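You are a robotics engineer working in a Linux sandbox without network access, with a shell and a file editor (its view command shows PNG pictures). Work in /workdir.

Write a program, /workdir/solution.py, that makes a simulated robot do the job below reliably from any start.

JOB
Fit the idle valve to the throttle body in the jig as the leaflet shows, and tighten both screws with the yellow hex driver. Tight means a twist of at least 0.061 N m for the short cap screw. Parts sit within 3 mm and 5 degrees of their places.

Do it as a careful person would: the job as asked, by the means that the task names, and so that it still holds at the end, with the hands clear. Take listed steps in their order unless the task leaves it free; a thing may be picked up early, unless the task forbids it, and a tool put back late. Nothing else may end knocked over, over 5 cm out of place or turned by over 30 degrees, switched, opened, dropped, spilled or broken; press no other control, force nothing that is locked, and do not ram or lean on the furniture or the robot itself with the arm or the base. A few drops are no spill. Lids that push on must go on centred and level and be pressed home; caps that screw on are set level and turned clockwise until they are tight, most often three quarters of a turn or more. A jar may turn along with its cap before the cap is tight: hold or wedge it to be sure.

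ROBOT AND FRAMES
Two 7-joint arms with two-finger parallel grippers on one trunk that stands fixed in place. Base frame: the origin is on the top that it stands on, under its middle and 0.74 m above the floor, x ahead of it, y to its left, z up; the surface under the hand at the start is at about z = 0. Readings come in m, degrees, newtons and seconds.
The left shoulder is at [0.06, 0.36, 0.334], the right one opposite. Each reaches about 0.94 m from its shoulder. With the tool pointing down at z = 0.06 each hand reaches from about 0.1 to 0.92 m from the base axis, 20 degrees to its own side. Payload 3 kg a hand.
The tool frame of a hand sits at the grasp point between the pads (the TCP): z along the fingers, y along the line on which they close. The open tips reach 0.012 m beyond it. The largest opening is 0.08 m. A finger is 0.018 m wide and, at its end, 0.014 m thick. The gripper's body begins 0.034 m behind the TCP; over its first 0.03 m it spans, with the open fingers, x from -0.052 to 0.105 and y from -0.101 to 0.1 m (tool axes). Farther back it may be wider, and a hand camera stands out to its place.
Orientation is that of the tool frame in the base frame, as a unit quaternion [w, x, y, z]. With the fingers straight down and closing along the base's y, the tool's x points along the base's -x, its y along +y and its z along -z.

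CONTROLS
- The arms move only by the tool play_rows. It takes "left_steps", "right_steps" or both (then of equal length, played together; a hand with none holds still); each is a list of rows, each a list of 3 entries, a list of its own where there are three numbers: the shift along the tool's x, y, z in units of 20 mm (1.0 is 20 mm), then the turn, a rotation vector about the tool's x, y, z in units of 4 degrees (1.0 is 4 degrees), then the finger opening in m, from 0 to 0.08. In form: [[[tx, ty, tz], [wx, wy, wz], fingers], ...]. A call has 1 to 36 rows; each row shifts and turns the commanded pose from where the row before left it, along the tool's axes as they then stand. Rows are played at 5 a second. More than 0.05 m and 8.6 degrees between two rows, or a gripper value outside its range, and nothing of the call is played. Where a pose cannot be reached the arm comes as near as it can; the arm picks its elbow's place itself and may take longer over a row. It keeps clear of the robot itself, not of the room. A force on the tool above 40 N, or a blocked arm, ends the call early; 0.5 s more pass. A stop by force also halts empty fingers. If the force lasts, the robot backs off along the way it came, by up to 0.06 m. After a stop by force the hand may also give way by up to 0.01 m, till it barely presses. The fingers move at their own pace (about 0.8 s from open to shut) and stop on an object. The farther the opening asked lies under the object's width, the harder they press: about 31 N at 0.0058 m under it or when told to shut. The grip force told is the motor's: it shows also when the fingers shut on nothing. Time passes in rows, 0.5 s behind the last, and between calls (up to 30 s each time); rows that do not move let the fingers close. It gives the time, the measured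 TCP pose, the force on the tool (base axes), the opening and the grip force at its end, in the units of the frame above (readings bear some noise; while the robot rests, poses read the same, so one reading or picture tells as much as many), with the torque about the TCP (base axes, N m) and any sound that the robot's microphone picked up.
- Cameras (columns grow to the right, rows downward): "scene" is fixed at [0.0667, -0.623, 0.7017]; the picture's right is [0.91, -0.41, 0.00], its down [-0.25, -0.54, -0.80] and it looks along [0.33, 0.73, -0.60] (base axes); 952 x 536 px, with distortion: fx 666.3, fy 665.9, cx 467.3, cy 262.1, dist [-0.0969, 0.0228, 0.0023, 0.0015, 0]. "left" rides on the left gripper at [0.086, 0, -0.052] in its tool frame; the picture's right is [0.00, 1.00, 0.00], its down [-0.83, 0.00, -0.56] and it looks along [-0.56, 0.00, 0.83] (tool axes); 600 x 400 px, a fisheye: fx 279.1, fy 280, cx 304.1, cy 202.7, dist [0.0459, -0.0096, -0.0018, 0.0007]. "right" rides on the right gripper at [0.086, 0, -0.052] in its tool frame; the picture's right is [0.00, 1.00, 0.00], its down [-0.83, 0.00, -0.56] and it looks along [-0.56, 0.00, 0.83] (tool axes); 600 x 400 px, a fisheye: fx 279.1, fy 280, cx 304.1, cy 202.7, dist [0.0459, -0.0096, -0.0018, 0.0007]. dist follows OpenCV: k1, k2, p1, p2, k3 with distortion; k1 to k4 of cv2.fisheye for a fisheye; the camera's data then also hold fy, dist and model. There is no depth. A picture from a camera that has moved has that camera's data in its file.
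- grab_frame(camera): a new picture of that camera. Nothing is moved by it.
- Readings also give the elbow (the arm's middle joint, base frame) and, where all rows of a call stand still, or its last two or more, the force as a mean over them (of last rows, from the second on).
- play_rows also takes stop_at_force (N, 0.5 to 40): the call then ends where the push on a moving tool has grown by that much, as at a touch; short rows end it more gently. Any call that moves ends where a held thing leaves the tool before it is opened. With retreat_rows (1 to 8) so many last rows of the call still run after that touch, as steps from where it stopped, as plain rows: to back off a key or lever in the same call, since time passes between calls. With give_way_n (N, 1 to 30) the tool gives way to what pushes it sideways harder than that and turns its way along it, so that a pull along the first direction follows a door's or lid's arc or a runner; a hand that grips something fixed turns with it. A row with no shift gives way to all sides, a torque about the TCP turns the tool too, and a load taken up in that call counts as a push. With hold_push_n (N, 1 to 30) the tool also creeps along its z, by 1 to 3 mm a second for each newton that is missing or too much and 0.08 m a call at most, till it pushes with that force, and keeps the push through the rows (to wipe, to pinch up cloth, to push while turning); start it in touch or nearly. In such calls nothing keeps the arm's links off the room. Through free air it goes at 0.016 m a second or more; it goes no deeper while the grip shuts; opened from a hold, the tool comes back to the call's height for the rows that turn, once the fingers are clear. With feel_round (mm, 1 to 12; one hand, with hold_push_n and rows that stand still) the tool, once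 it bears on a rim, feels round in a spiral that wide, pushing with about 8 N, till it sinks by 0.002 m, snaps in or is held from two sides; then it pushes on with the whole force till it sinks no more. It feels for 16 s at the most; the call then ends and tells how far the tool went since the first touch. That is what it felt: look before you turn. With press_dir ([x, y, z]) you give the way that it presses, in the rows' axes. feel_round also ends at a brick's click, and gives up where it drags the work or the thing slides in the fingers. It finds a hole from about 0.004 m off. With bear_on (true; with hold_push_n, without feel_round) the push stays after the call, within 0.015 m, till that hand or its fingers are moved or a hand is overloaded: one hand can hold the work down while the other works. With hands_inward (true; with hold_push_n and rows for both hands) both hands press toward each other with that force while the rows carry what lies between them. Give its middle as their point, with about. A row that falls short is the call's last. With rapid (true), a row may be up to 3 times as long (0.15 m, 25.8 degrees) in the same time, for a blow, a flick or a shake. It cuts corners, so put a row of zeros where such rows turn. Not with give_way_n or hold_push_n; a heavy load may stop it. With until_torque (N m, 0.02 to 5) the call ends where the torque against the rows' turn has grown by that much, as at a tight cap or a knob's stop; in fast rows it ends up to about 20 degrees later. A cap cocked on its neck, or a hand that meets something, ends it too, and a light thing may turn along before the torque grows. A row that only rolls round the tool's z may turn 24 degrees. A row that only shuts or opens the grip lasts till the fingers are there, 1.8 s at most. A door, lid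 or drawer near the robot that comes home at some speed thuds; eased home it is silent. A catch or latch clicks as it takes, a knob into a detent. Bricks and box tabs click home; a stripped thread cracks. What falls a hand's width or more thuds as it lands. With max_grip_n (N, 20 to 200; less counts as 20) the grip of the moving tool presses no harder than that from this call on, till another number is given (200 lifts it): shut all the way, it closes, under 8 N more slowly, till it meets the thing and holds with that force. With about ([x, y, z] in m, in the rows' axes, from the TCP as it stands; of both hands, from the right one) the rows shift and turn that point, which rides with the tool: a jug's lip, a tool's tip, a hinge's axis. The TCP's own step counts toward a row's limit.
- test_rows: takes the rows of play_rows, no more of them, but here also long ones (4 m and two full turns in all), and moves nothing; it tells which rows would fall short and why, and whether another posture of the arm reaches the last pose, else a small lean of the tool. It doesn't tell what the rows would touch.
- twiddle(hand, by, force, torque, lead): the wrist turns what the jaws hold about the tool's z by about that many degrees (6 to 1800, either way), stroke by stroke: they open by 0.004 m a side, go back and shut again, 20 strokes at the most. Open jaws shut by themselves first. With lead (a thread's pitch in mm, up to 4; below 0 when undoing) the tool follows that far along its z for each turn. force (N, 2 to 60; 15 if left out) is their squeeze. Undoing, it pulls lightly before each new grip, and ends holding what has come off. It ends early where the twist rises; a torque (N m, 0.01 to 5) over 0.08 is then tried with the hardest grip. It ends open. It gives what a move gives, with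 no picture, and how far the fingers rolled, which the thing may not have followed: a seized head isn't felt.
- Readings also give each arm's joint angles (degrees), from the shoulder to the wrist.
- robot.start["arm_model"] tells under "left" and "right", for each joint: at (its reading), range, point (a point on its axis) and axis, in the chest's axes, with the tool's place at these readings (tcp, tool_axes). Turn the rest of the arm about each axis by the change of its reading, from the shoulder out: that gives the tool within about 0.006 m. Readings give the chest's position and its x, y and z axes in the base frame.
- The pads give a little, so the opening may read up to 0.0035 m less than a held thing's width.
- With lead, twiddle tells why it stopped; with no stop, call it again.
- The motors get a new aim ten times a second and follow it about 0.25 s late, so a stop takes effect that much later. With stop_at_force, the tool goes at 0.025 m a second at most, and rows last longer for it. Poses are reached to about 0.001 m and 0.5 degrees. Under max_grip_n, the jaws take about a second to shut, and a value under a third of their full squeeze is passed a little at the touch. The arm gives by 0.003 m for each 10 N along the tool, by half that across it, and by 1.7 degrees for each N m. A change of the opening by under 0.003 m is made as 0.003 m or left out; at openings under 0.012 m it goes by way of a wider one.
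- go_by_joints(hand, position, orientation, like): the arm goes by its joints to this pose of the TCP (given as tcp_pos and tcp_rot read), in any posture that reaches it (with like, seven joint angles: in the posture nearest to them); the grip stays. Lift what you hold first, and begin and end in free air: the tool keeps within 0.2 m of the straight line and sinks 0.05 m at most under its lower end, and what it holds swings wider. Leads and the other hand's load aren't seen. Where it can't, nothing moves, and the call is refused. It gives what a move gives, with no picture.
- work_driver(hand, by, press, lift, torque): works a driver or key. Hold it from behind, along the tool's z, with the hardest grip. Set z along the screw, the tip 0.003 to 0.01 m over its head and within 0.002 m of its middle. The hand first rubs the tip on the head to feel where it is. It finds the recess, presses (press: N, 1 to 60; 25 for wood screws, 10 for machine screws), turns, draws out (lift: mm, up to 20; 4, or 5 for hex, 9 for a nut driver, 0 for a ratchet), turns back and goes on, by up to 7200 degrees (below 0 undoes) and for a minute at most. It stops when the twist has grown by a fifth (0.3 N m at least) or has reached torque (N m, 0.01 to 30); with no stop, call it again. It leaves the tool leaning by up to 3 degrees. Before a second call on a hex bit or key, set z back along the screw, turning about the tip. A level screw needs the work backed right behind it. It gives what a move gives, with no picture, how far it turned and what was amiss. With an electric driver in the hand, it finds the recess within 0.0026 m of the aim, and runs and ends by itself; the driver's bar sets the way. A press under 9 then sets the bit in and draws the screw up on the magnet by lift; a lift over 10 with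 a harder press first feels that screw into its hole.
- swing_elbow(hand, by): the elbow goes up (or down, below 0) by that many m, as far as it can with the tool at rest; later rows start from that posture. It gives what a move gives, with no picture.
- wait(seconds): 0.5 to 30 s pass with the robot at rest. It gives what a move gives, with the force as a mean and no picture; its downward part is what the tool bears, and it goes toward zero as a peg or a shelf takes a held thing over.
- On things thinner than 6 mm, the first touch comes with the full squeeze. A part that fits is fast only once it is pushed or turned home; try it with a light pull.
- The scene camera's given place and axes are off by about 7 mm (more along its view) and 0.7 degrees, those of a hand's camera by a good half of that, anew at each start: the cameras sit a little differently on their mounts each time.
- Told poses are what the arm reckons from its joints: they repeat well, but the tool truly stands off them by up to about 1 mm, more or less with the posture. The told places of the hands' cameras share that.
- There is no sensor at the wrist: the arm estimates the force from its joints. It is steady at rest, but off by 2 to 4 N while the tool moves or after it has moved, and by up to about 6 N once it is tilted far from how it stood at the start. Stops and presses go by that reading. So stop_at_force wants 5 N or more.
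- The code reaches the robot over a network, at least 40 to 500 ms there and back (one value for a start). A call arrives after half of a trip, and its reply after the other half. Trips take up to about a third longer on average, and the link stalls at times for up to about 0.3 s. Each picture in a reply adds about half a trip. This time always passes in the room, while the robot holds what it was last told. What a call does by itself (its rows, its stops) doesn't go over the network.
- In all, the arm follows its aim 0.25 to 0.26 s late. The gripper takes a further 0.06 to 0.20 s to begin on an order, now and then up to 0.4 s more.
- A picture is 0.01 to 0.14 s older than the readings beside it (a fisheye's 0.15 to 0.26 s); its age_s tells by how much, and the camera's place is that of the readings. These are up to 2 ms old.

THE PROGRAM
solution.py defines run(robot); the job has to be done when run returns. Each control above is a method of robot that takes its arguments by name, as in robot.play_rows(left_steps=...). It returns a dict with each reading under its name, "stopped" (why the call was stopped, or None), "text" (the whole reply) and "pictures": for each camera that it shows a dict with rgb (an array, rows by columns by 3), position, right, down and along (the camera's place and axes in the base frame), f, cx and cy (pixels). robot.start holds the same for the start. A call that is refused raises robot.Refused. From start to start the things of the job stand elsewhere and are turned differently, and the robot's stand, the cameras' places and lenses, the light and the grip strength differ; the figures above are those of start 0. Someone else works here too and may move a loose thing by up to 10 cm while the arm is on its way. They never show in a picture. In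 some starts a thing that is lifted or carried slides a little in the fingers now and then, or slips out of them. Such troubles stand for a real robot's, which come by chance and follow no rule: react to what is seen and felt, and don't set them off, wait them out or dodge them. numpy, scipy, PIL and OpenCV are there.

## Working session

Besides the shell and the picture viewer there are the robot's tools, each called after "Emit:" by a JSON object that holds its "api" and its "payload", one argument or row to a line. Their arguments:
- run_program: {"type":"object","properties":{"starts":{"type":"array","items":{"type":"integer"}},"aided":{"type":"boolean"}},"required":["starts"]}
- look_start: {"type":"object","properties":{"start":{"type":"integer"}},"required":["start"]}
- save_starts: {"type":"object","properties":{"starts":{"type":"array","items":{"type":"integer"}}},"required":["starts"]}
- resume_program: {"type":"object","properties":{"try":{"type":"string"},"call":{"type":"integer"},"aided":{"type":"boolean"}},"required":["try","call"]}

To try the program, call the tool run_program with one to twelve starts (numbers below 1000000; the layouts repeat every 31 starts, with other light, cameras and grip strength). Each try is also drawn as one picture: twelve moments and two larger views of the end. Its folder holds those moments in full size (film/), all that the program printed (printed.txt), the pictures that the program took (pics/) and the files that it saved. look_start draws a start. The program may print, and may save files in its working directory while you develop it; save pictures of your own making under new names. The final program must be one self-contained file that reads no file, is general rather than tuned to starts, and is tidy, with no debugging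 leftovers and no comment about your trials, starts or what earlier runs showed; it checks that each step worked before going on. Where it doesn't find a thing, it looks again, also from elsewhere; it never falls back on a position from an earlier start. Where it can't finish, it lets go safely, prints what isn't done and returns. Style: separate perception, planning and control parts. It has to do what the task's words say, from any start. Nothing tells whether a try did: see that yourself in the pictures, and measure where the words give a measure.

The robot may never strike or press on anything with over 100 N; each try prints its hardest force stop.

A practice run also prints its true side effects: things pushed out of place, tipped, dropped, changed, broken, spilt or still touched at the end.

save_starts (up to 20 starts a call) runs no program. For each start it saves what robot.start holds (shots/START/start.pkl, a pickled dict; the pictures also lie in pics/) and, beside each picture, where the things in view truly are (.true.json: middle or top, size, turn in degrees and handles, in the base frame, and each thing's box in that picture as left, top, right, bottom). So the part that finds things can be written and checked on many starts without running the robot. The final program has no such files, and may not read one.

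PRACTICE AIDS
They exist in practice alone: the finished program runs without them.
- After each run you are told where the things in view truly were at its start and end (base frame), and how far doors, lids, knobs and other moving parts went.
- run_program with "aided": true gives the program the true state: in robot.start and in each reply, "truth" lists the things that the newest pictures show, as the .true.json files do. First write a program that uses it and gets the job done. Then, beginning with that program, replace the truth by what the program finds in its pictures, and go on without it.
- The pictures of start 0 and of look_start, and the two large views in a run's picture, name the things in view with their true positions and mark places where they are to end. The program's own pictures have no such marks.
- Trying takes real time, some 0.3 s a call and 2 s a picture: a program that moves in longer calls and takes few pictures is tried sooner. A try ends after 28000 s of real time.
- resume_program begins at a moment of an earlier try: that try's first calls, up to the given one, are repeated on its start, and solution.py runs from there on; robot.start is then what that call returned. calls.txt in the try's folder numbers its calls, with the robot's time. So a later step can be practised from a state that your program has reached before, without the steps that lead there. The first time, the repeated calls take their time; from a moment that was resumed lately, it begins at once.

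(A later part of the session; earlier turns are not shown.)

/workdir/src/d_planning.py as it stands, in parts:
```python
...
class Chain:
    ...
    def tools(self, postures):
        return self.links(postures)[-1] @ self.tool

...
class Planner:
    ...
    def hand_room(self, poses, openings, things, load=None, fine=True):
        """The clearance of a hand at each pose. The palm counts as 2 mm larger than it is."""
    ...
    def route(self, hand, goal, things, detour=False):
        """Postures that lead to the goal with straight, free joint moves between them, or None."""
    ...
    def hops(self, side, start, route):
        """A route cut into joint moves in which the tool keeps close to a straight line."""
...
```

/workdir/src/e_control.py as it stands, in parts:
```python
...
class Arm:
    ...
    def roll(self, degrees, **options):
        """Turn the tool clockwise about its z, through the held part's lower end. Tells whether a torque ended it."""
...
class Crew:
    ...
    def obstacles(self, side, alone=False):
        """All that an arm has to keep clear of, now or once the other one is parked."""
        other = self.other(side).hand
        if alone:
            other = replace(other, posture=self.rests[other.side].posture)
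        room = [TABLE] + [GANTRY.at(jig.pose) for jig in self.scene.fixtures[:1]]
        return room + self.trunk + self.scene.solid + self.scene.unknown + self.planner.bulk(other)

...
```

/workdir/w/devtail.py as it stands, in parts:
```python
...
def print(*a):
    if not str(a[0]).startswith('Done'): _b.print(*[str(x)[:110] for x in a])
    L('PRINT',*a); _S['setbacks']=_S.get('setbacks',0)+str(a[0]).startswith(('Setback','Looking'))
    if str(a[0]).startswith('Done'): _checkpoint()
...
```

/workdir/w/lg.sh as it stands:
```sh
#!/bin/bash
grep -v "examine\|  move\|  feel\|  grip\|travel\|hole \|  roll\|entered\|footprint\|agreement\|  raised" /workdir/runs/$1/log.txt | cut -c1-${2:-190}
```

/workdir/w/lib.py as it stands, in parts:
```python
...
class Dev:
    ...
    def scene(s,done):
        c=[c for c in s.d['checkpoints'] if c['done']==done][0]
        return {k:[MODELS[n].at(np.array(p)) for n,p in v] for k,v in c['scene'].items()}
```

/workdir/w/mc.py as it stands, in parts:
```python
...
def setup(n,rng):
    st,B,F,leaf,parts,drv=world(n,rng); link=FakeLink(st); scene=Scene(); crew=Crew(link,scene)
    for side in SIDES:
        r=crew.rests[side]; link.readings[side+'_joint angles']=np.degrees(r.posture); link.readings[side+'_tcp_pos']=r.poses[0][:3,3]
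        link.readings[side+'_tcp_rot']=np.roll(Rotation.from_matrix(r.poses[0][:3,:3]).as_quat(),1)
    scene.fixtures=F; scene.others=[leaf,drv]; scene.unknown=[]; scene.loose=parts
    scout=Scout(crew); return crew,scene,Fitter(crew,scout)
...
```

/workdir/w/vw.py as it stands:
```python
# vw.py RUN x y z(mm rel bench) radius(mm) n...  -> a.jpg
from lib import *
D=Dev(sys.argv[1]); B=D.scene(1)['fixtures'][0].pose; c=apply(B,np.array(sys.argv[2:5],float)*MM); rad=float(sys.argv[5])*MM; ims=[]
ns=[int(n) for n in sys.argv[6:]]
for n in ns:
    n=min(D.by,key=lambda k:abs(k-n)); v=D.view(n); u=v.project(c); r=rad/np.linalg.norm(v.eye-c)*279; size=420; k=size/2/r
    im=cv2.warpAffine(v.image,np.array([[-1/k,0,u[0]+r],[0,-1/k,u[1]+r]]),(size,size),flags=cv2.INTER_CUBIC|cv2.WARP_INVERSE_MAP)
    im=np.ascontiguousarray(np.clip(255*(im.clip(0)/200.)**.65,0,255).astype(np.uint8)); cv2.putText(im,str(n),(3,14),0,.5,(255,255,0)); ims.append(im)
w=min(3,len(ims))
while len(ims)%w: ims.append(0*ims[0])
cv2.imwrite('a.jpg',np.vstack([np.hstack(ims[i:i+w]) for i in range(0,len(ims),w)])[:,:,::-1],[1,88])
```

Emit:
{"api": "run_program", "payload": {
  "starts": [31,35,38,41,43,44,78,49]
}}

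```text
start 31: the program ran to its end; ended at 1097 s after 526 calls; force stops 0; side effects: none; picture: runs/047_start31/film.png
truly, at the start (base frame, m): valve slide middle [0.403, -0.025, 0.012], turned -92.0 degrees; stepper motor middle [0.405, 0.032, 0.03], turned 155.0 degrees; retaining plate middle [0.24, 0.125, 0.016], turned -90.0 degrees; short cap screw middle [0.445, -0.103, 0.003], turned -16.0 degrees; short cap screw middle [0.178, -0.141, 0.003], turned -56.0 degrees; small hex driver middle [0.35, -0.335, 0.08], turned -90.0 degrees; idle valve leaflet middle [0.586, 0.031, 0.133], turned -85.0 degrees
truly, at the end (base frame, m): stepper motor middle [0.31, -0.075, 0.117], turned 139.0 degrees; retaining plate middle [0.31, -0.075, 0.107], turned -91.0 degrees; short cap screw middle [0.31, -0.051, 0.104], turned 27.0 degrees
Moving the screw to the open table first.
steps 7 calls 526 pics 75 t 1096 real 1246

start 35: the program ran to its end; ended at 967 s after 490 calls; force stops 0; side effects: none; picture: runs/047_start35/film.png
truly, at the start (base frame, m): valve slide middle [0.141, -0.079, 0.012], turned -89.0 degrees; stepper motor middle [0.234, -0.129, 0.03], turned -142.0 degrees; retaining plate middle [0.24, 0.025, 0.016], turned -90.0 degrees; short cap screw middle [0.161, -0.213, 0.003], turned 119.0 degrees; short cap screw middle [0.198, -0.068, 0.003], turned 153.0 degrees; small hex driver middle [0.35, -0.435, 0.08], turned -90.0 degrees; idle valve leaflet middle [0.519, -0.114, 0.133], turned -88.0 degrees
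truly, at the end (base frame, m): stepper motor middle [0.31, -0.175, 0.117], turned -113.0 degrees; retaining plate middle [0.31, -0.176, 0.107], turned -90.0 degrees; short cap screw middle [0.31, -0.151, 0.104], turned -4.0 degrees; short cap screw middle [0.31, -0.199, 0.104], turned -127.0 degrees; small hex driver middle [0.352, -0.435, 0.08], turned -88.0 degrees
Moving the screw to the open table first.
steps 7 calls 489 pics 75 t 967 real 1193

start 38: the program ran to its end; ended at 1365 s after 562 calls; force stops 0; side effects: none; picture: runs/047_start38/film.png
truly, at the start (base frame, m): valve slide middle [0.242, 0.209, 0.012], turned -92.0 degrees; stepper motor middle [0.245, -0.005, 0.03], turned 42.0 degrees; retaining plate middle [0.246, 0.274, 0.016], turned -88.0 degrees; short cap screw middle [0.118, 0.018, 0.003], turned -103.0 degrees; short cap screw middle [0.287, -0.235, 0.003], turned -83.0 degrees; idle valve leaflet middle [0.501, -0.01, 0.133], turned -89.0 degrees; small hex driver middle [0.35, -0.185, 0.08], turned -90.0 degrees
truly, at the end (base frame, m): stepper motor middle [0.31, 0.075, 0.117], turned 75.0 degrees; retaining plate middle [0.31, 0.075, 0.107], turned -90.0 degrees
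Moving the plate to the open table first.
Moving the screw to the open table first.
Setback with the screw: it slipped out of the fingers
Looking for the screw again.
steps 7 calls 562 pics 88 t 1364 real 1452

start 41: the program ran to its end; ended at 2332 s after 1378 calls; force stops 0; side effects: idle driver is still touched; picture: runs/047_start41/film.png
truly, at the start (base frame, m): valve slide middle [0.266, -0.182, 0.012], turned -178.0 degrees; stepper motor middle [0.312, 0.083, 0.03], turned -28.0 degrees; retaining plate middle [0.292, -0.03, 0.016], turned -84.0 degrees; short cap screw middle [0.323, -0.33, 0.003], turned -95.0 degrees; short cap screw middle [0.372, -0.394, 0.003], turned 59.0 degrees; small hex driver middle [0.4, -0.485, 0.08], turned -90.0 degrees; idle valve leaflet middle [0.625, -0.285, 0.133], turned -84.0 degrees
truly, at the end (base frame, m): stepper motor middle [0.36, -0.224, 0.117], turned -92.0 degrees; retaining plate middle [0.36, -0.224, 0.107], turned -125.0 degrees; short cap screw middle [0.347, -0.244, 0.104], turned -37.0 degrees; short cap screw middle [0.36, -0.249, 0.108], turned 37.0 degrees; small hex driver middle [0.277, -0.685, 0.352], turned 80.0 degrees
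Setback with the plate: the fingers closed to 40.0 mm
Moving the screw to the open table first.
Looking for the screw again.
Moving the screw to the open table first.
Setback with the driver: the key did not meet the head
Setback with the driver: the key did not meet the head
Setback with the driver: the key did not meet the head
Setback with the driver: the key did not meet the head
Setback with the driver: the key did not meet the head
Setback with the driver: the key did not meet the head
Setback with the driver: the key did not meet the head
Setback with the driver: the right hand fell short of its aim
Setback in putting it down: it slipped out of the fingers
Looking for the driver again.
Setback with the driver: it did not go in
Setback in putting it down: it did not go in
Setback in putting it down: it did not go in
Setback in putting it down: it did not go in
Giving up: what is held could not be put down. Not done: tightening the screws, putting the driver back.
steps 5 calls 1377 pics 209 t 2332 real 2286

start 43: the program ran to its end; ended at 1275 s after 605 calls; force stops 0; side effects: none; picture: runs/047_start43/film.png
truly, at the start (base frame, m): valve slide middle [0.191, -0.138, 0.012], turned 8.0 degrees; stepper motor middle [0.389, -0.325, 0.03], turned 11.0 degrees; retaining plate middle [0.29, -0.025, 0.016], turned -90.0 degrees; short cap screw middle [0.33, -0.528, 0.003], turned -164.0 degrees; short cap screw middle [0.245, -0.259, 0.003], turned 136.0 degrees; small hex driver middle [0.4, -0.485, 0.08], turned -90.0 degrees; idle valve leaflet middle [0.598, -0.146, 0.133], turned -73.0 degrees
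truly, at the end (base frame, m): stepper motor middle [0.36, -0.225, 0.117], turned 53.0 degrees; retaining plate middle [0.36, -0.225, 0.107], turned -90.0 degrees; short cap screw middle [0.36, -0.249, 0.104], turned -160.0 degrees; short cap screw middle [0.36, -0.201, 0.104], turned 21.0 degrees; small hex driver middle [0.4, -0.485, 0.08], turned -89.0 degrees
Setback with the slide: it slipped out of the fingers
Looking for the slide again.
Looking for the screw again.
Moving the screw to the open table first.
Setback with the screw: it slipped out of the fingers
Looking for the screw again.
Moving the screw to the open table first.
steps 7 calls 605 pics 116 t 1275 real 1474

start 44: the program ran to its end; ended at 918 s after 459 calls; force stops 0; side effects: none; picture: runs/047_start44/film.png
truly, at the start (base frame, m): valve slide middle [0.389, -0.046, 0.012], turned 93.0 degrees; stepper motor middle [0.397, 0.128, 0.03], turned 75.0 degrees; retaining plate middle [0.24, 0.175, 0.016], turned -90.0 degrees; short cap screw middle [0.337, -0.171, 0.003], turned -21.0 degrees; short cap screw middle [0.177, 0.068, 0.003], turned -45.0 degrees; idle valve leaflet middle [0.577, -0.096, 0.133], turned -85.0 degrees; small hex driver middle [0.35, -0.285, 0.08], turned -90.0 degrees
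truly, at the end (base frame, m): stepper motor middle [0.31, -0.025, 0.117], turned 63.0 degrees; retaining plate middle [0.31, -0.025, 0.107], turned -91.0 degrees; short cap screw middle [0.31, -0.049, 0.104], turned 149.0 degrees
steps 7 calls 459 pics 74 t 918 real 1145

start 78: the program ran to its end; ended at 1202 s after 529 calls; force stops 0; side effects: none; picture: runs/047_start78/film.png
truly, at the start (base frame, m): valve slide middle [0.249, 0.115, 0.012], turned -99.0 degrees; stepper motor middle [0.383, 0.178, 0.03], turned 66.0 degrees; retaining plate middle [0.29, 0.025, 0.016], turned -90.0 degrees; short cap screw middle [0.229, -0.067, 0.003], turned 61.0 degrees; short cap screw middle [0.397, -0.302, 0.003], turned 69.0 degrees; small hex driver middle [0.4, -0.435, 0.08], turned -90.0 degrees; idle valve leaflet middle [0.608, -0.119, 0.133], turned -88.0 degrees
truly, at the end (base frame, m): stepper motor middle [0.36, -0.175, 0.117], turned 67.0 degrees; retaining plate middle [0.36, -0.175, 0.107], turned -92.0 degrees; short cap screw middle [0.36, -0.199, 0.104], turned -137.0 degrees; small hex driver middle [0.401, -0.435, 0.08], turned -88.0 degrees
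Setback with the driver: the key went down beside the head
steps 7 calls 529 pics 85 t 1202 real 1392

start 49: the program ran to its end; ended at 1021 s after 512 calls; force stops 0; side effects: none; picture: runs/047_start49/film.png
truly, at the start (base frame, m): valve slide middle [0.229, 0.13, 0.012], turned -56.0 degrees; stepper motor middle [0.285, 0.047, 0.03], turned 52.0 degrees; retaining plate middle [0.291, 0.222, 0.016], turned -90.0 degrees; short cap screw middle [0.485, 0.083, 0.003], turned -102.0 degrees; short cap screw middle [0.202, -0.109, 0.003], turned -157.0 degrees; idle valve leaflet middle [0.616, 0.049, 0.133], turned -92.0 degrees; small hex driver middle [0.4, -0.235, 0.08], turned -90.0 degrees
truly, at the end (base frame, m): stepper motor middle [0.36, 0.025, 0.117], turned 69.0 degrees; retaining plate middle [0.361, 0.025, 0.107], turned -90.0 degrees; short cap screw middle [0.36, 0.049, 0.104], turned 22.0 degrees; short cap screw middle [0.36, 0.001, 0.104], turned -169.0 degrees
Moving the screw to the open table first.
steps 7 calls 512 pics 75 t 1021 real 1216
```

```bash
cd /workdir; w/lg.sh 047_start41 175 | grep -v "stock\|last look" | sed -n '14,75p'
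```

```text
[c139 t257 r454] inspect plate [-68.82 195.18  13.05] ax[ 0.2 -0.4 57.3] x96 13s
[c139 t257 r456] plan plate ('right', 'cost 3.2', 'open 49', 'grip', array([-4.42,  0.  , 10.96]), 'lean -12', 'tilt 12', 'pickcost 1.1') 2s
[c150 t283 r470] PRINT Setback with the plate: the fingers closed to 40.0 mm
[c159 t298 r487] inspect plate [-72.6  194.55  12.94] ax[ 0.6 -0.5 57.3] x96 14s
[c159 t298 r489] plan plate ('left', 'cost 2.9', 'open 49', 'grip', array([-4.42,  0.  , 10.96]), 'lean -12', 'tilt 13', 'pickcost 1.0') 1s
[c175 t330 r513] seat [  0.    0.  105.4] ax[-0.  -0.  57.3] x-90 cost 1.2 0s
[c184 t341 r537] held plate like 0.55 views 2 at [  0.68  -0.06 159.85] ax[ 0.   0.6 57.3] x-90 change [-0.16  0.21  0.07  0.15 -0.58  0.2 ] 1.7s
[c199 t375 r571] seated plate like 0.66 at [  0.23  -0.23 104.9 ] ax[-0.4  0.1 57.3] x-90 0.4s
[c199 t375 r571] PRINT Done: fitting the plate.
[c206 t386 r582] inspect screw [   6.19 -161.24    2.95] ax[ 34.5 -45.3   6. ] x37 12s
[c206 t386 r585] plan screw ('right', 'cost 7.6', 'open 20', 'grip', array([20.2 ,  0.  , 10.41]), 'lean 84', 'tilt 0', 'pickcost 2.8') 2s
[c218 t409 r604] seat [ 0.  24.1 97.5] ax[-0.  -0.  57.3] x-90 cost 5.2 0s
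[c219 t410 r606] REFUSED right [-5.4, -22.9, -2.8, 169.6, -2.0, 33.4, 46.2] [34.3, 23.9, 26.1, 115.9, -40.0, 124.4, -197.0] other [15.0, -55.0, -55.0, 135.0, -45.0, 95.0, -45.
[c234 t437 r641] held screw like 0.36 views 2 at [  0.42  23.29 122.59] ax[-0.3 -0.4 57.3] x-90 change [0.83 0.46 0.67 0.12 0.23 0.04] 1.1s
[c249 t464 r662] seated screw like 0.60 at [ 0.03 24.17 98.17] ax[-0.3 -0.4 57.3] x-90 0.4s
[c257 t478 r677] inspect screw [ -27.63 -110.35    3.69] ax[-50.4  27.1   3. ] x-118 15s
[c257 t478 r678] plan screw None 0s
[c257 t478 r698] PRINT Moving the screw to the open table first.
[c257 t478 r698] plan screw ('left', 'cost 5.0', 'open 41', 'grip', array([-4.09,  7.17,  9.46]), 'lean -86', 'tilt 0', 'pickcost 5.0') 20s
[c281 t538 r731] seat [209.37 284.93   4.5 ] ax[-50.4  27.1   3. ] x-118 cost 0.6 0s
[c294 t562 r754] inspect screw [203.22 280.45   2.95] ax[-16.   54.7   6.2] x-164 6s
[c294 t562 r756] plan screw ('right', 'cost 6.5', 'open 20', 'grip', array([15.7 ,  0.  , 16.26]), 'lean 70', 'tilt 14', 'pickcost 1.1') 3s
[c311 t594 r776] seat [  0.  -24.1  97.5] ax[-0.  -0.  57.3] x120 cost 4.0 0s
[c322 t614 r799] held screw like 0.43 views 2 at [ -0.37 -23.96 122.21] ax[ 0.  -0.1 57.3] x120 change [ 0.41  0.36  0.53  0.   -0.17  0.  ] 1.3s
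[c336 t638 r834] seated screw like 0.26 at [ -2.4  -21.   107.32] ax[-0.4 -0.6 57.3] x120 0.4s
[c336 t638 r834] PRINT Looking for the screw again.
[c370 t699 r898] inspect screw [56.35 59.07 15.03] ax[-56.7   7.    3.8] x-97 18s
[c370 t699 r899] plan screw None 0s
[c370 t699 r917] PRINT Moving the screw to the open table first.
[c370 t699 r917] plan screw ('left', 'cost 4.1', 'open 28', 'grip', array([11.14,  9.6 ,  9.05]), 'lean 97', 'tilt 16', 'pickcost 4.1') 18s
[c386 t749 r943] seat [209.77 293.91   4.25] ax[-52.6 -22.3   3.8] x-67 cost 0.7 0s
[c397 t769 r960] inspect screw [210.81 290.36   2.95] ax[-52.5 -22.1   6.2] x-67 6s
[c397 t769 r963] plan screw ('right', 'cost 6.3', 'open 20', 'grip', array([-15.7 ,   0.  ,  16.26]), 'lean -70', 'tilt 14', 'pickcost 1.4') 3s
[c414 t801 r981] seat [  0.  -24.1  97.5] ax[-0.  -0.  57.3] x-60 cost 3.3 0s
[c426 t819 r1003] held screw like 0.53 views 2 at [ -2.01 -24.   121.6 ] ax[-0.  -0.4 57.3] x-60 change [ 0.22 -0.8   0.02  0.04  0.42  0.01] 1.0s
[c437 t831 r1016] held screw like 0.48 views 2 at [ -2.56 -23.12 121.91] ax[ 0.1 -0.3 57.3] x-60 change [-0.19 -0.39 -0.16 -0.02  0.17  0.02] 1.0s
[c463 t861 r1044] held screw like 0.44 views 2 at [ -2.82 -23.66 122.  ] ax[ 0.3 -0.4 57.3] x-60 change [ 0.23 -0.01 -0.09 -0.04  0.31  0.01] 1.0s
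[c503 t917 r1089] seated screw like 0.65 at [ -0.04 -24.45  98.14] ax[ 0.4  0.3 57.3] x-60 0.4s
[c503 t917 r1089] PRINT Done: putting in the screws.
[c509 t923 r1094] seated driver like 0.68 at [  40.31 -259.94    5.57] ax[ 0.2 -0.  57.3] x90 0.4s
[c509 t923 r1095] plan driver ('right', 'cost 3.2', 'open 39', 'grip', array([ -0. ,   0. , 124.5]), 'lean -0', 'tilt 0', 'pickcost 1.9') 0s
[c520 t942 r1106] seat [  0.    24.1  118.34] ax[ 0.   0.  57.3] x120 cost 1.1 0s
[c531 t958 r1126] held driver like 0.58 views 2 at [  0.28  23.08 129.63] ax[-0.2  0.2 57.3] x44 change [-0.43 -0.8  -0.5  -0.04 -0.04 -0.05] 1.3s
[c534 t962 r1132] held driver like 0.57 views 2 at [ -0.53  19.81 129.03] ax[ 0.5  0.3 57.3] x-136 change [ 2.55  1.89 -0.71 -0.18 -0.2   0.  ] 1.3s
[c534 t962 r1132] lined up bias [-0.26 -1.57 -0.  ] load [ -0.84   0.14 125.69] screw [ 0.  24.1 97.5] ax[ 0.   0.  57.3] x-90
[c537 t971 r1140] PRINT Setback with the driver: the key did not meet the head
[c540 t977 r1146] seat [  40. -260.    4.] ax[ 0.   0.  57.3] x90 cost 1.3 0s
[c552 t998 r1171] held driver like 0.51 views 2 at [  38.98 -260.3    63.74] ax[ 0.3 -0.2 57.3] x90 change [-0.46  0.9   1.21  0.14 -0.09 -0.11] 1.1s
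[c572 t1039 r1204] seated driver like 0.72 at [  39.65 -260.01    4.94] ax[ 0.7 -1.2 57.3] x90 0.4s
[c572 t1039 r1204] plan driver ('right', 'cost 3.2', 'open 39', 'grip', array([ -0. ,   0. , 124.5]), 'lean -0', 'tilt 0', 'pickcost 1.9') 0s
[c583 t1059 r1219] seat [  0.    24.1  118.34] ax[ 0.   0.  57.3] x120 cost 1.1 0s
[c594 t1076 r1239] held driver like 0.66 views 2 at [  0.3   23.86 130.53] ax[-0.4 -0.8 57.3] x45 change [ 0.5  -0.22  0.21  0.12 -0.91  0.01] 1.3s
[c597 t1080 r1247] held driver like 0.56 views 2 at [ -0.08  22.07 130.4 ] ax[ 0.6  0.6 57.3] x-135 change [ 2.01  1.17 -0.16 -0.14 -0.1   0.08] 2.0s
[c597 t1080 r1247] lined up bias [-0.31 -1.12 -0.  ] load [ -1.51   0.37 124.41] screw [ 0.  24.1 97.5] ax[ 0.   0.  57.3] x-90
[c600 t1089 r1254] PRINT Setback with the driver: the key did not meet the head
[c603 t1095 r1259] seat [  40. -260.    4.] ax[ 0.   0.  57.3] x90 cost 1.3 0s
[c615 t1117 r1283] held driver like 0.53 views 2 at [  39.72 -260.79   63.85] ax[ 0.2  0.  57.3] x90 change [-0.95  0.3   0.74  0.01 -0.2  -0.31] 1.0s
[c635 t1158 r1310] seated driver like 0.72 at [  39.66 -259.78    4.84] ax[ 1.5 -0.5 57.3] x90 0.4s
[c635 t1158 r1310] plan driver ('right', 'cost 3.2', 'open 39', 'grip', array([ -0. ,   0. , 124.5]), 'lean -0', 'tilt 0', 'pickcost 1.9') 0s
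[c646 t1177 r1323] seat [  0.    24.1  118.34] ax[ 0.   0.  57.3] x120 cost 1.0 0s
[c657 t1192 r1341] held driver like 0.65 views 2 at [ -0.33  23.55 130.16] ax[-0.  -0.6 57.3] x44 change [-0.8  -0.07 -0.36  0.28 -0.52 -0.14] 1.2s
[c660 t1197 r1347] held driver like 0.56 views 2 at [  0.91  22.39 130.77] ax[-0.5 -0.2 57.3] x-136 change [-0.26  2.27  0.6  -0.04  1.03 -0.03] 1.3s
```

View /workdir/runs/047_start41/film.png

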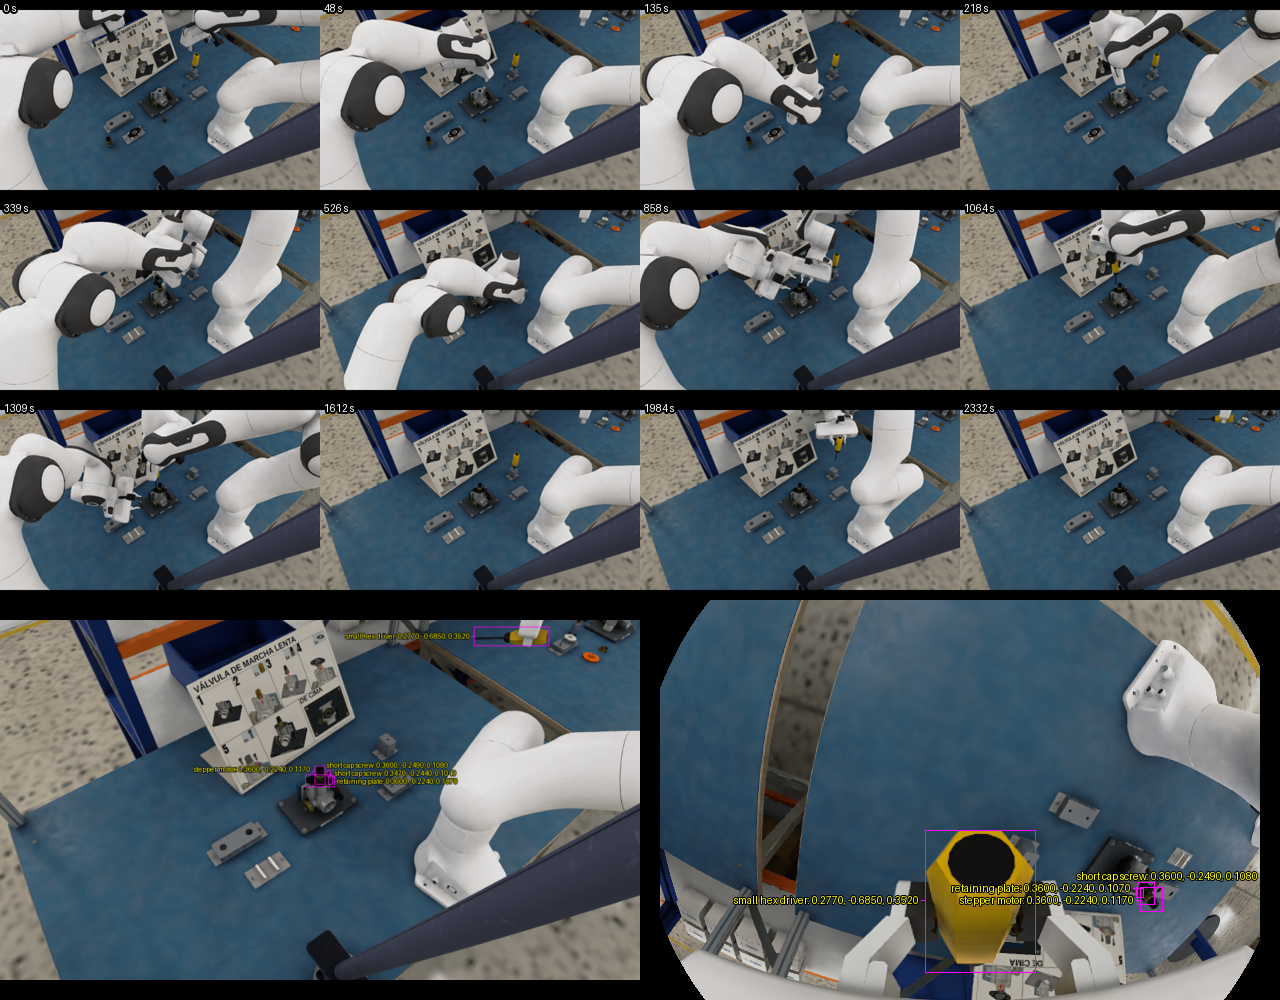

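```bash
cd /workdir/w && awk '/^\[c(31[1-9]|32[0-9]|33[0-6]) /' ../runs/047_start41/log.txt | cut -c1-200 | grep -v "examine\|hole " | head -30; python3 - <<'EOF'
from lib import *
D=Dev('047_start41'); print([(n,v['side'][0]) for n,v in D.by.items() if 240<n<505])
EOF
python3 vw.py 047_start41 0 0 112 55 247 249 321 322 334 336
```

```text
[c311 t594 r775]   move held [202.57 280.09 113.39] ax[-15.7  54.8   6.1] x107 err[-0.27 -0.57  0.4 ] F[ 0.5 -0.1 -0.3] gap 6.9
[c311 t594 r776] seat [  0.  -24.1  97.5] ax[-0.  -0.  57.3] x120 cost 4.0 0s
[c314 t601 r782]    travel right [ 365. -257.  185.] cost 4.0 [ -15.    7.    6.  146.   47.   87. -159.] off 4 6.6s
[c317 t609 r791]    travel left [ 360. -173.  199.] cost 3.5 [  25.   26.   24.  115.   64.   58. -183.] off 1 6.9s
[c320 t614 r796]   feel left -0.2  held [  0.14 -24.14 121.69] ax[-0.1  0.1 57.3] x120 err[-0.33 -0.02 -0.26] F[-0.7  0.6  0.3] gap 6.9
[c322 t614 r799] held screw like 0.43 views 2 at [ -0.37 -23.96 122.21] ax[ 0.  -0.1 57.3] x120 change [ 0.41  0.36  0.53  0.   -0.17  0.  ] 1.3s
[c323 t617 r801]   move held [ -0.37 -23.96 122.21] ax[ 0.  -0.1 57.3] x120 err[-0.74  0.08 -0.04] F[-0.8  0.6  0.4] gap 6.9
[c324 t618 r803]   feel left -0.2  held [  0.43 -24.26 112.71] ax[ 0.  -0.1 57.3] x120 err[ 0.05 -0.19 -0.18] F[-0.1  0.5  1.6] gap 6.9
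[c325 t621 r805]   feel left 0.2  held [  0.38 -24.3  104.31] ax[ 0.1  0.  57.3] x120 err[ 0.02 -0.15  0.25] F[-0.3  0.5  1.8] gap 6.9
[c326 t622 r807]   grip 15.9 -> 15.9 0.0
[c331 t632 r822]    travel left [244. 701. 369.] cost 0.0 [ 15. -55. -55. 135. -45.  95. -45.] off 0 10.0s
[c333 t636 r828]    travel right [ 405. -240.  184.] cost 0.8 [  7.  -1.   3. 143.  21.  68. -80.] off 2 5.5s
[c335 t638 r833]    travel right [ 360. -149.  161.] cost 1.0 [ 28.  14.  12. 129. -11.  84. -76.] off 1 3.0s
[c336 t638 r834] seated screw like 0.26 at [ -2.4  -21.   107.32] ax[-0.4 -0.6 57.3] x120 0.4s
[c336 t638 r834] PRINT Looking for the screw again.
[(247, 'r'), (249, 'r'), (253, 'r'), (257, 'r'), (268, 'l'), (292, 'l'), (294, 'l'), (304, 'r'), (319, 'l'), (321, 'r'), (322, 'l'), (334, 'r'), (336, 'r'), (342, 'l'), (344, 'l'), (346, 'l'), (352, 'r'), (354, 'r'), (356, 'r'), (358, 'r'), (360, 'r'), (362, 'r'), (365, 'r'), (368, 'r'), (370, 'r'), (379, 'l'), (395, 'l'), (397, 'l'), (407, 'r'), (423, 'l'), (425, 'r'), (426, 'l'), (436, 'r'), (437, 'l'), (462, 'r'), (463, 'l'), (501, 'r'), (503, 'r')]
```

View /workdir/w/a.jpg

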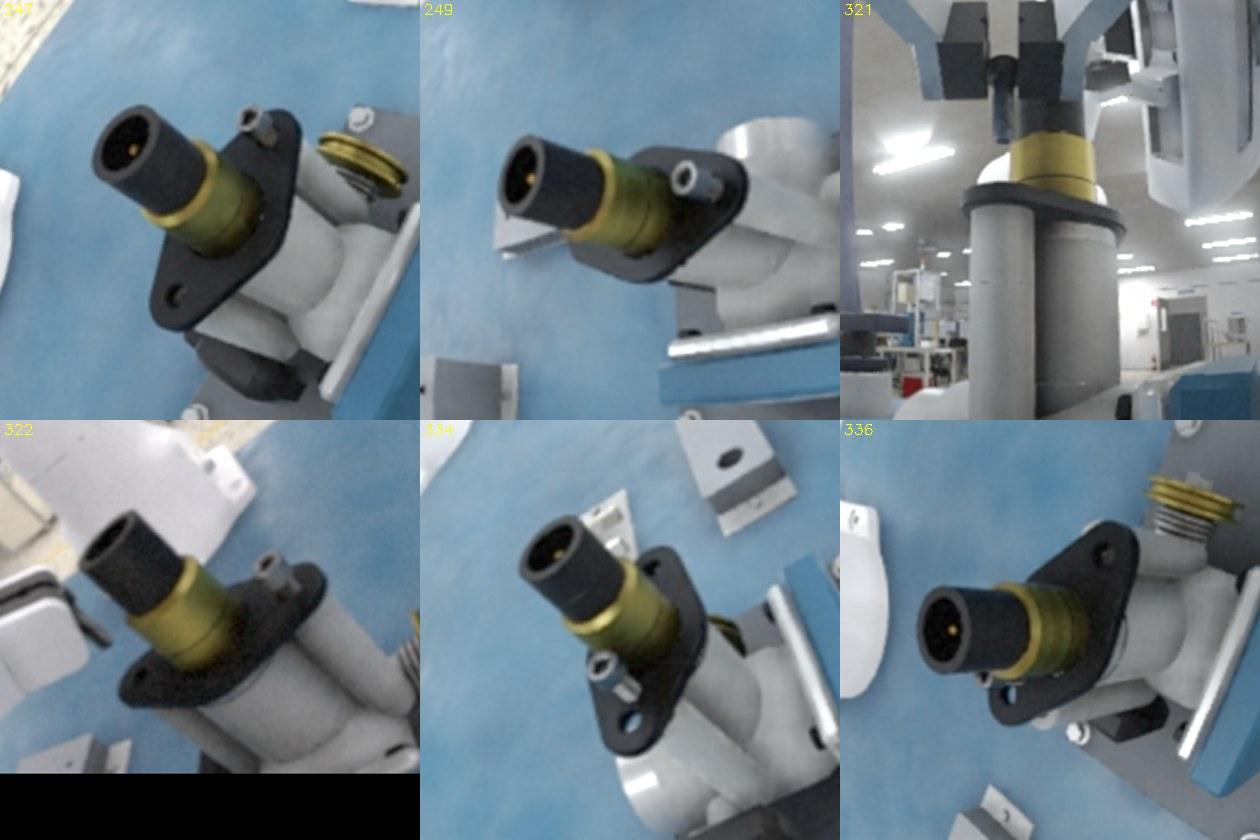

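```bash
cd /workdir && sed -n 323,337p runs/047_start41/calls.txt | cut -c1-160; ls runs/047_start41 | grep -v "^d0\|^d1" | head; cat > solution.py <<'EOF'
def run(robot):
    for cam in ("left", "right", "scene"):
        r = robot.grab_frame(camera=cam)
    for k in ("left_tcp_pos", "right_tcp_pos", "left_joint angles"):
        print(k, robot.start[k])
EOF
```

```text
323 616.6 s play_rows
324 618.2 s play_rows
325 620.8 s play_rows
326 621.9 s play_rows
327 623.5 s play_rows
328 625.0 s play_rows
329 627.4 s go_by_joints
330 630.0 s go_by_joints
331 631.8 s go_by_joints
332 634.6 s go_by_joints
333 635.5 s go_by_joints
334 635.6 s grab_frame
335 637.6 s go_by_joints
336 637.7 s grab_frame
337 640.5 s go_by_joints
calls.txt
dev.pkl
film
film.png
log.txt
pics
printed.txt
solution.py
```

Emit:
{"api": "resume_program", "payload": {
  "try": "047_start41",
  "call": 328
}}

```text
start 41: the program ran to its end; ended at 624 s after 3 calls; force stops 0; side effects: none; picture: runs/048_start41/film.png
truly, at the start (base frame, m): valve slide middle [0.266, -0.182, 0.012], turned -178.0 degrees; stepper motor middle [0.312, 0.083, 0.03], turned -28.0 degrees; retaining plate middle [0.292, -0.03, 0.016], turned -84.0 degrees; short cap screw middle [0.323, -0.33, 0.003], turned -95.0 degrees; short cap screw middle [0.372, -0.394, 0.003], turned 59.0 degrees; small hex driver middle [0.4, -0.485, 0.08], turned -90.0 degrees; idle valve leaflet middle [0.625, -0.285, 0.133], turned -84.0 degrees
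truly, at the end (base frame, m): stepper motor middle [0.36, -0.225, 0.117], turned -112.0 degrees; retaining plate middle [0.36, -0.224, 0.107], turned -90.0 degrees; short cap screw middle [0.36, -0.249, 0.108], turned -86.0 degrees; short cap screw middle [0.36, -0.201, 0.108], turned 74.0 degrees; small hex driver middle [0.4, -0.485, 0.08], turned -90.0 degrees; idle valve leaflet middle [0.625, -0.285, 0.133], turned -84.0 degrees
left_tcp_pos [0.3603, -0.1721, 0.1988]
right_tcp_pos [0.3654, -0.2581, 0.1851]
left_joint angles [26.0, 25.9, 23.1, 115.2, 64.6, 58.7, -183.4]
```

```bash
cd /workdir/w && cat > t57.py <<'EOF'
from mc import *
from lib import Dev
D=Dev('047_start41'); rng=np.random.default_rng(0); crew,scene,fit=setup(10,rng); sc=D.scene(5); P=crew.planner
for k in ('fixtures','others','fitted'): setattr(scene,k,sc[k])
scene.loose=[]; B=scene.bench
L=np.radians([26.0, 25.9, 23.1, 115.2, 64.6, 58.7, -183.4]); R=np.radians([-15,7,6,146,47,87,-159.])
crew.link.readings['left_joint angles']=np.degrees(L); crew.link.readings['right_joint angles']=np.degrees(R); crew.link.readings['right_finger_gap']=.016; crew.link.readings['left_finger_gap']=D.by[322]['gap']
h=crew.arms['left'].hand; c=P.chains['left']; print(h.opening,(c.tools(L)[0][:3,3]*1000).round(),c.tools(L)[0][:3,:3].round(2))
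t0=time.time(); route=P.route(h,c.REST,crew.obstacles('left')); print('%.1fs'%(time.time()-t0),len(route)); hops=P.hops('left',L,route)
for a,b in zip([L]+hops,hops):
    path=np.linspace(a,b,9); T=c.tools(path); print(np.degrees(b).round(),((T[-1,:3,3]-B[:3,3])*1000).round(),(P.hand_room(T,h.opening,scene.fitted)*1000).round())
EOF
python3 t57.py
```

```text
0.0143 [ 360. -172.  199.] [[ 0.78  0.19 -0.59]
 [-0.32 -0.7  -0.64]
 [-0.54  0.69 -0.49]]
0.0s 1
[  22.   -1.   -3.  122.   28.   71. -137.] [149. 344. 323.] [30. 30. 30. 30. 30. 30. 30. 30. 30.]
[ 19. -28. -29. 128.  -8.  83. -91.] [ 89. 686. 425.] [30. 30. 30. 30. 30. 30. 30. 30. 30.]
[ 15. -55. -55. 135. -45.  95. -45.] [-117.  926.  369.] [30. 30. 30. 30. 30. 30. 30. 30. 30.]
```

Emit:
{"api": "resume_program", "payload": {
  "try": "047_start41",
  "call": 329
}}

```text
start 41: the program ran to its end; ended at 626 s after 3 calls; force stops 0; side effects: none; picture: runs/049_start41/film.png
truly, at the start (base frame, m): valve slide middle [0.266, -0.182, 0.012], turned -178.0 degrees; stepper motor middle [0.312, 0.083, 0.03], turned -28.0 degrees; retaining plate middle [0.292, -0.03, 0.016], turned -84.0 degrees; short cap screw middle [0.323, -0.33, 0.003], turned -95.0 degrees; short cap screw middle [0.372, -0.394, 0.003], turned 59.0 degrees; small hex driver middle [0.4, -0.485, 0.08], turned -90.0 degrees; idle valve leaflet middle [0.625, -0.285, 0.133], turned -84.0 degrees
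truly, at the end (base frame, m): stepper motor middle [0.36, -0.225, 0.117], turned -112.0 degrees; retaining plate middle [0.36, -0.224, 0.107], turned -90.0 degrees; short cap screw middle [0.36, -0.249, 0.108], turned -86.0 degrees; short cap screw middle [0.36, -0.201, 0.108], turned 74.0 degrees; small hex driver middle [0.4, -0.485, 0.08], turned -90.0 degrees; idle valve leaflet middle [0.625, -0.285, 0.133], turned -84.0 degrees
left_tcp_pos [0.5104, 0.1195, 0.3213]
right_tcp_pos [0.3655, -0.2578, 0.185]
left_joint angles [14.1, -0.8, 5.3, 121.6, 27.8, 70.9, -137.0]
```

```bash
cd /workdir/w && cat > t57.py <<'EOF'
from mc import *
from lib import Dev
D=Dev('047_start41'); rng=np.random.default_rng(0); crew,scene,fit=setup(10,rng); sc=D.scene(5); P=crew.planner
for k in ('fixtures','others','fitted'): setattr(scene,k,sc[k])
scene.loose=[]; B=scene.bench; c=P.chains['right']
R=np.radians([-15,7,6,146,47,87,-159.]); Gl=np.radians([7,-1,3,143,21,68,-80.])
crew.link.readings['right_joint angles']=np.degrees(R); crew.link.readings['right_finger_gap']=.016
h=crew.arms['right'].hand
for q in (R,Gl): print((c.tools(q)[0][:3,3]*1000).round(),c.tools(q)[0][:3,:3].round(2).T.tolist())
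print(D.by[334]['tool'].round(3))
t0=time.time(); route=P.route(h,Gl,crew.obstacles('right')); print('%.1fs'%(time.time()-t0),len(route)); hops=P.hops('right',R,route)
for a,b in zip([R]+hops,hops):
    path=np.linspace(a,b,13); T=c.tools(path); print(np.degrees(b).round(),((T[-1,:3,3]-B[:3,3])*1000).round())
    for name,th in (('fitted',scene.fitted),('jig',scene.fixtures)): print('  ',name,(P.hand_room(T,h.opening,th)*1000).round(),(P.hand_room(T,h.opening,th,fine=False)*1000).round().min())
EOF
python3 t57.py; cat > ../solution.py <<'EOF'
def run(robot):
    for cam in ("left", "right", "scene"):
        r = robot.grab_frame(camera=cam)
    for k in ("right_tcp_pos", "right_tcp_rot", "right_joint angles"):
        print(k, robot.start[k])
EOF
```

```text
[ 370. -258.  185.] [[0.18, -0.3, -0.94], [-0.87, -0.49, -0.01], [-0.46, 0.82, -0.35]]
[ 404. -241.  183.] [[-0.26, -0.96, -0.13], [-0.82, 0.15, 0.55], [-0.5, 0.25, -0.83]]
[[-0.244 -0.832 -0.498  0.405]
 [-0.961  0.138  0.24  -0.24 ]
 [-0.131  0.537 -0.833  0.185]
 [ 0.     0.     0.     1.   ]]
0.0s 1
[  7.  -1.   3. 143.  21.  68. -80.] [ 44. -17. 183.]
   fitted [25. 20. 17. 16. 16. 16. 16. 17. 19. 22. 24. 26. 29.] 16.0
   jig [30. 30. 30. 30. 30. 30. 30. 30. 30. 30. 30. 30. 30.] 30.0
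```

Emit:
{"api": "resume_program", "payload": {
  "try": "047_start41",
  "call": 332
}}

```text
start 41: the program ran to its end; ended at 634 s after 3 calls; force stops 0; side effects: none; picture: runs/050_start41/film.png
truly, at the start (base frame, m): valve slide middle [0.266, -0.182, 0.012], turned -178.0 degrees; stepper motor middle [0.312, 0.083, 0.03], turned -28.0 degrees; retaining plate middle [0.292, -0.03, 0.016], turned -84.0 degrees; short cap screw middle [0.323, -0.33, 0.003], turned -95.0 degrees; short cap screw middle [0.372, -0.394, 0.003], turned 59.0 degrees; small hex driver middle [0.4, -0.485, 0.08], turned -90.0 degrees; idle valve leaflet middle [0.625, -0.285, 0.133], turned -84.0 degrees
truly, at the end (base frame, m): stepper motor middle [0.36, -0.225, 0.117], turned -112.0 degrees; retaining plate middle [0.36, -0.224, 0.107], turned -90.0 degrees; short cap screw middle [0.36, -0.249, 0.108], turned -86.0 degrees; short cap screw middle [0.36, -0.201, 0.108], turned 74.0 degrees; idle valve leaflet middle [0.625, -0.285, 0.133], turned -84.0 degrees; small hex driver middle [0.4, -0.485, 0.08], turned -90.0 degrees
right_tcp_pos [0.405, -0.2394, 0.2345]
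right_tcp_rot [-0.124, -0.604, 0.744, 0.258]
right_joint angles [7.6, -7.0, 2.5, 140.8, 19.4, 75.3, -78.0]
```

```bash
cd /workdir && cat > solution.py <<'EOF'
import numpy as np
from scipy.spatial.transform import Rotation
def run(robot):
    q = robot.start["right_tcp_rot"]; R = Rotation.from_quat(np.roll(q, -1)).as_matrix()
    for k in range(7):
        r = robot.play_rows(right_steps=[[(R.T @ [0, 0, -0.0085 * (k < 6)] / 0.02).tolist(), [0, 0, 0], 0.016]])
        g = robot.grab_frame(camera="right")
        print(np.round(r["right_tcp_pos"][2], 3), np.round(r["right_contact_force"], 1), [(t["name"][:5], np.round(np.array(t["centre"]) * 1000).astype(int).tolist()) for t in g["truth"] if "screw" in t["name"]])
EOF
```

```text
(no output)
```

Emit:
{"api": "resume_program", "payload": {
  "try": "047_start41",
  "call": 332,
  "aided": true
}}

```text
start 41: the program ran to its end; ended at 640 s after 14 calls; force stops 0; side effects: none; picture: runs/051_start41/film.png
truly, at the start (base frame, m): valve slide middle [0.266, -0.182, 0.012], turned -178.0 degrees; stepper motor middle [0.312, 0.083, 0.03], turned -28.0 degrees; retaining plate middle [0.292, -0.03, 0.016], turned -84.0 degrees; short cap screw middle [0.323, -0.33, 0.003], turned -95.0 degrees; short cap screw middle [0.372, -0.394, 0.003], turned 59.0 degrees; small hex driver middle [0.4, -0.485, 0.08], turned -90.0 degrees; idle valve leaflet middle [0.625, -0.285, 0.133], turned -84.0 degrees
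truly, at the end (base frame, m): stepper motor middle [0.36, -0.225, 0.117], turned -112.0 degrees; retaining plate middle [0.36, -0.224, 0.107], turned -90.0 degrees; short cap screw middle [0.36, -0.249, 0.108], turned -86.0 degrees; short cap screw middle [0.36, -0.201, 0.108], turned 74.0 degrees; idle valve leaflet middle [0.625, -0.285, 0.133], turned -84.0 degrees; small hex driver middle [0.4, -0.485, 0.08], turned -90.0 degrees
0.226 [ 0.5 -0.5  1.6] [('short', [360, -249, 108]), ('short', [360, -201, 108])]
0.217 [-0.2  0.3  1.4] [('short', [360, -249, 108]), ('short', [360, -201, 108])]
0.208 [0.1 0.  0.9] [('short', [360, -249, 108]), ('short', [360, -201, 108])]
0.2 [ 0.1 -0.8  1.1] [('short', [360, -249, 108]), ('short', [360, -201, 108])]
0.192 [0.1 0.  1. ] [('short', [360, -249, 108]), ('short', [360, -201, 108])]
0.184 [-0.4  0.7  1.7] [('short', [360, -249, 108]), ('short', [360, -201, 108])]
0.184 [-0.4  0.7  1.5] [('short', [360, -249, 108]), ('short', [360, -201, 108])]
```

```bash
cd /workdir && cat > solution.py <<'EOF'
import numpy as np
def run(robot):
    q = robot.start["right_tcp_rot"]; p = np.array(robot.start["right_tcp_pos"])
    for k in range(3):
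        r = robot.go_by_joints(hand="right", position=(p - [0, 0, 0.05 * (k % 2 == 0)]).tolist(), orientation=list(q), like=[7, -1, 3, 143, 21, 68, -80])
        g = robot.grab_frame(camera="right")
        print(r["t"], np.round(r["right_tcp_pos"][2], 3), np.round(r["right_contact_force"], 1), [(t["name"][:5], np.round(np.array(t["centre"]) * 1000).astype(int).tolist()) for t in g["truth"] if "screw" in t["name"]])
EOF
```

```text
(no output)
```

Emit:
{"api": "resume_program", "payload": {
  "try": "047_start41",
  "call": 332,
  "aided": true
}}

```text
start 41: the program ran to its end; ended at 637 s after 6 calls; force stops 0; side effects: none; picture: runs/052_start41/film.png
truly, at the start (base frame, m): valve slide middle [0.266, -0.182, 0.012], turned -178.0 degrees; stepper motor middle [0.312, 0.083, 0.03], turned -28.0 degrees; retaining plate middle [0.292, -0.03, 0.016], turned -84.0 degrees; short cap screw middle [0.323, -0.33, 0.003], turned -95.0 degrees; short cap screw middle [0.372, -0.394, 0.003], turned 59.0 degrees; small hex driver middle [0.4, -0.485, 0.08], turned -90.0 degrees; idle valve leaflet middle [0.625, -0.285, 0.133], turned -84.0 degrees
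truly, at the end (base frame, m): stepper motor middle [0.36, -0.225, 0.117], turned -112.0 degrees; retaining plate middle [0.36, -0.224, 0.107], turned -90.0 degrees; short cap screw middle [0.36, -0.249, 0.108], turned -86.0 degrees; short cap screw middle [0.36, -0.201, 0.108], turned 74.0 degrees; idle valve leaflet middle [0.625, -0.285, 0.133], turned -84.0 degrees; small hex driver middle [0.4, -0.485, 0.08], turned -90.0 degrees
634.6 0.184 [ 0.5 -0.9  1.4] [('short', [360, -249, 108]), ('short', [360, -201, 108])]
635.7 0.235 [-0.3 -0.5  0.2] [('short', [360, -249, 108]), ('short', [360, -201, 108])]
636.8 0.184 [ 0.5 -0.2  0.6] [('short', [360, -249, 108]), ('short', [360, -201, 108])]
```

```bash
cd /workdir && cat > solution.py <<'EOF'
def run(robot):
    for cam in ("right", "scene"):
        r = robot.grab_frame(camera=cam)
    for k in ("t", "right_tcp_pos", "right_tcp_rot", "right_joint angles"):
        print(k, robot.start[k])
EOF
```

```text
(no output)
```

Emit:
{"api": "resume_program", "payload": {
  "try": "047_start41",
  "call": 333
}}

```text
start 41: the program ran to its end; ended at 635 s after 2 calls; force stops 0; side effects: none; picture: runs/053_start41/film.png
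truly, at the start (base frame, m): valve slide middle [0.266, -0.182, 0.012], turned -178.0 degrees; stepper motor middle [0.312, 0.083, 0.03], turned -28.0 degrees; retaining plate middle [0.292, -0.03, 0.016], turned -84.0 degrees; short cap screw middle [0.323, -0.33, 0.003], turned -95.0 degrees; short cap screw middle [0.372, -0.394, 0.003], turned 59.0 degrees; small hex driver middle [0.4, -0.485, 0.08], turned -90.0 degrees; idle valve leaflet middle [0.625, -0.285, 0.133], turned -84.0 degrees
truly, at the end (base frame, m): stepper motor middle [0.36, -0.225, 0.117], turned -112.0 degrees; retaining plate middle [0.36, -0.224, 0.107], turned -90.0 degrees; short cap screw middle [0.36, -0.249, 0.108], turned -86.0 degrees; short cap screw middle [0.36, -0.201, 0.108], turned 74.0 degrees; idle valve leaflet middle [0.625, -0.285, 0.133], turned -84.0 degrees; small hex driver middle [0.4, -0.485, 0.08], turned -90.0 degrees
t 634.6
right_tcp_pos [0.4047, -0.2394, 0.1845]
right_tcp_rot [-0.124, -0.603, 0.744, 0.26]
right_joint angles [7.8, -1.3, 2.8, 142.9, 20.5, 67.8, -80.4]
```

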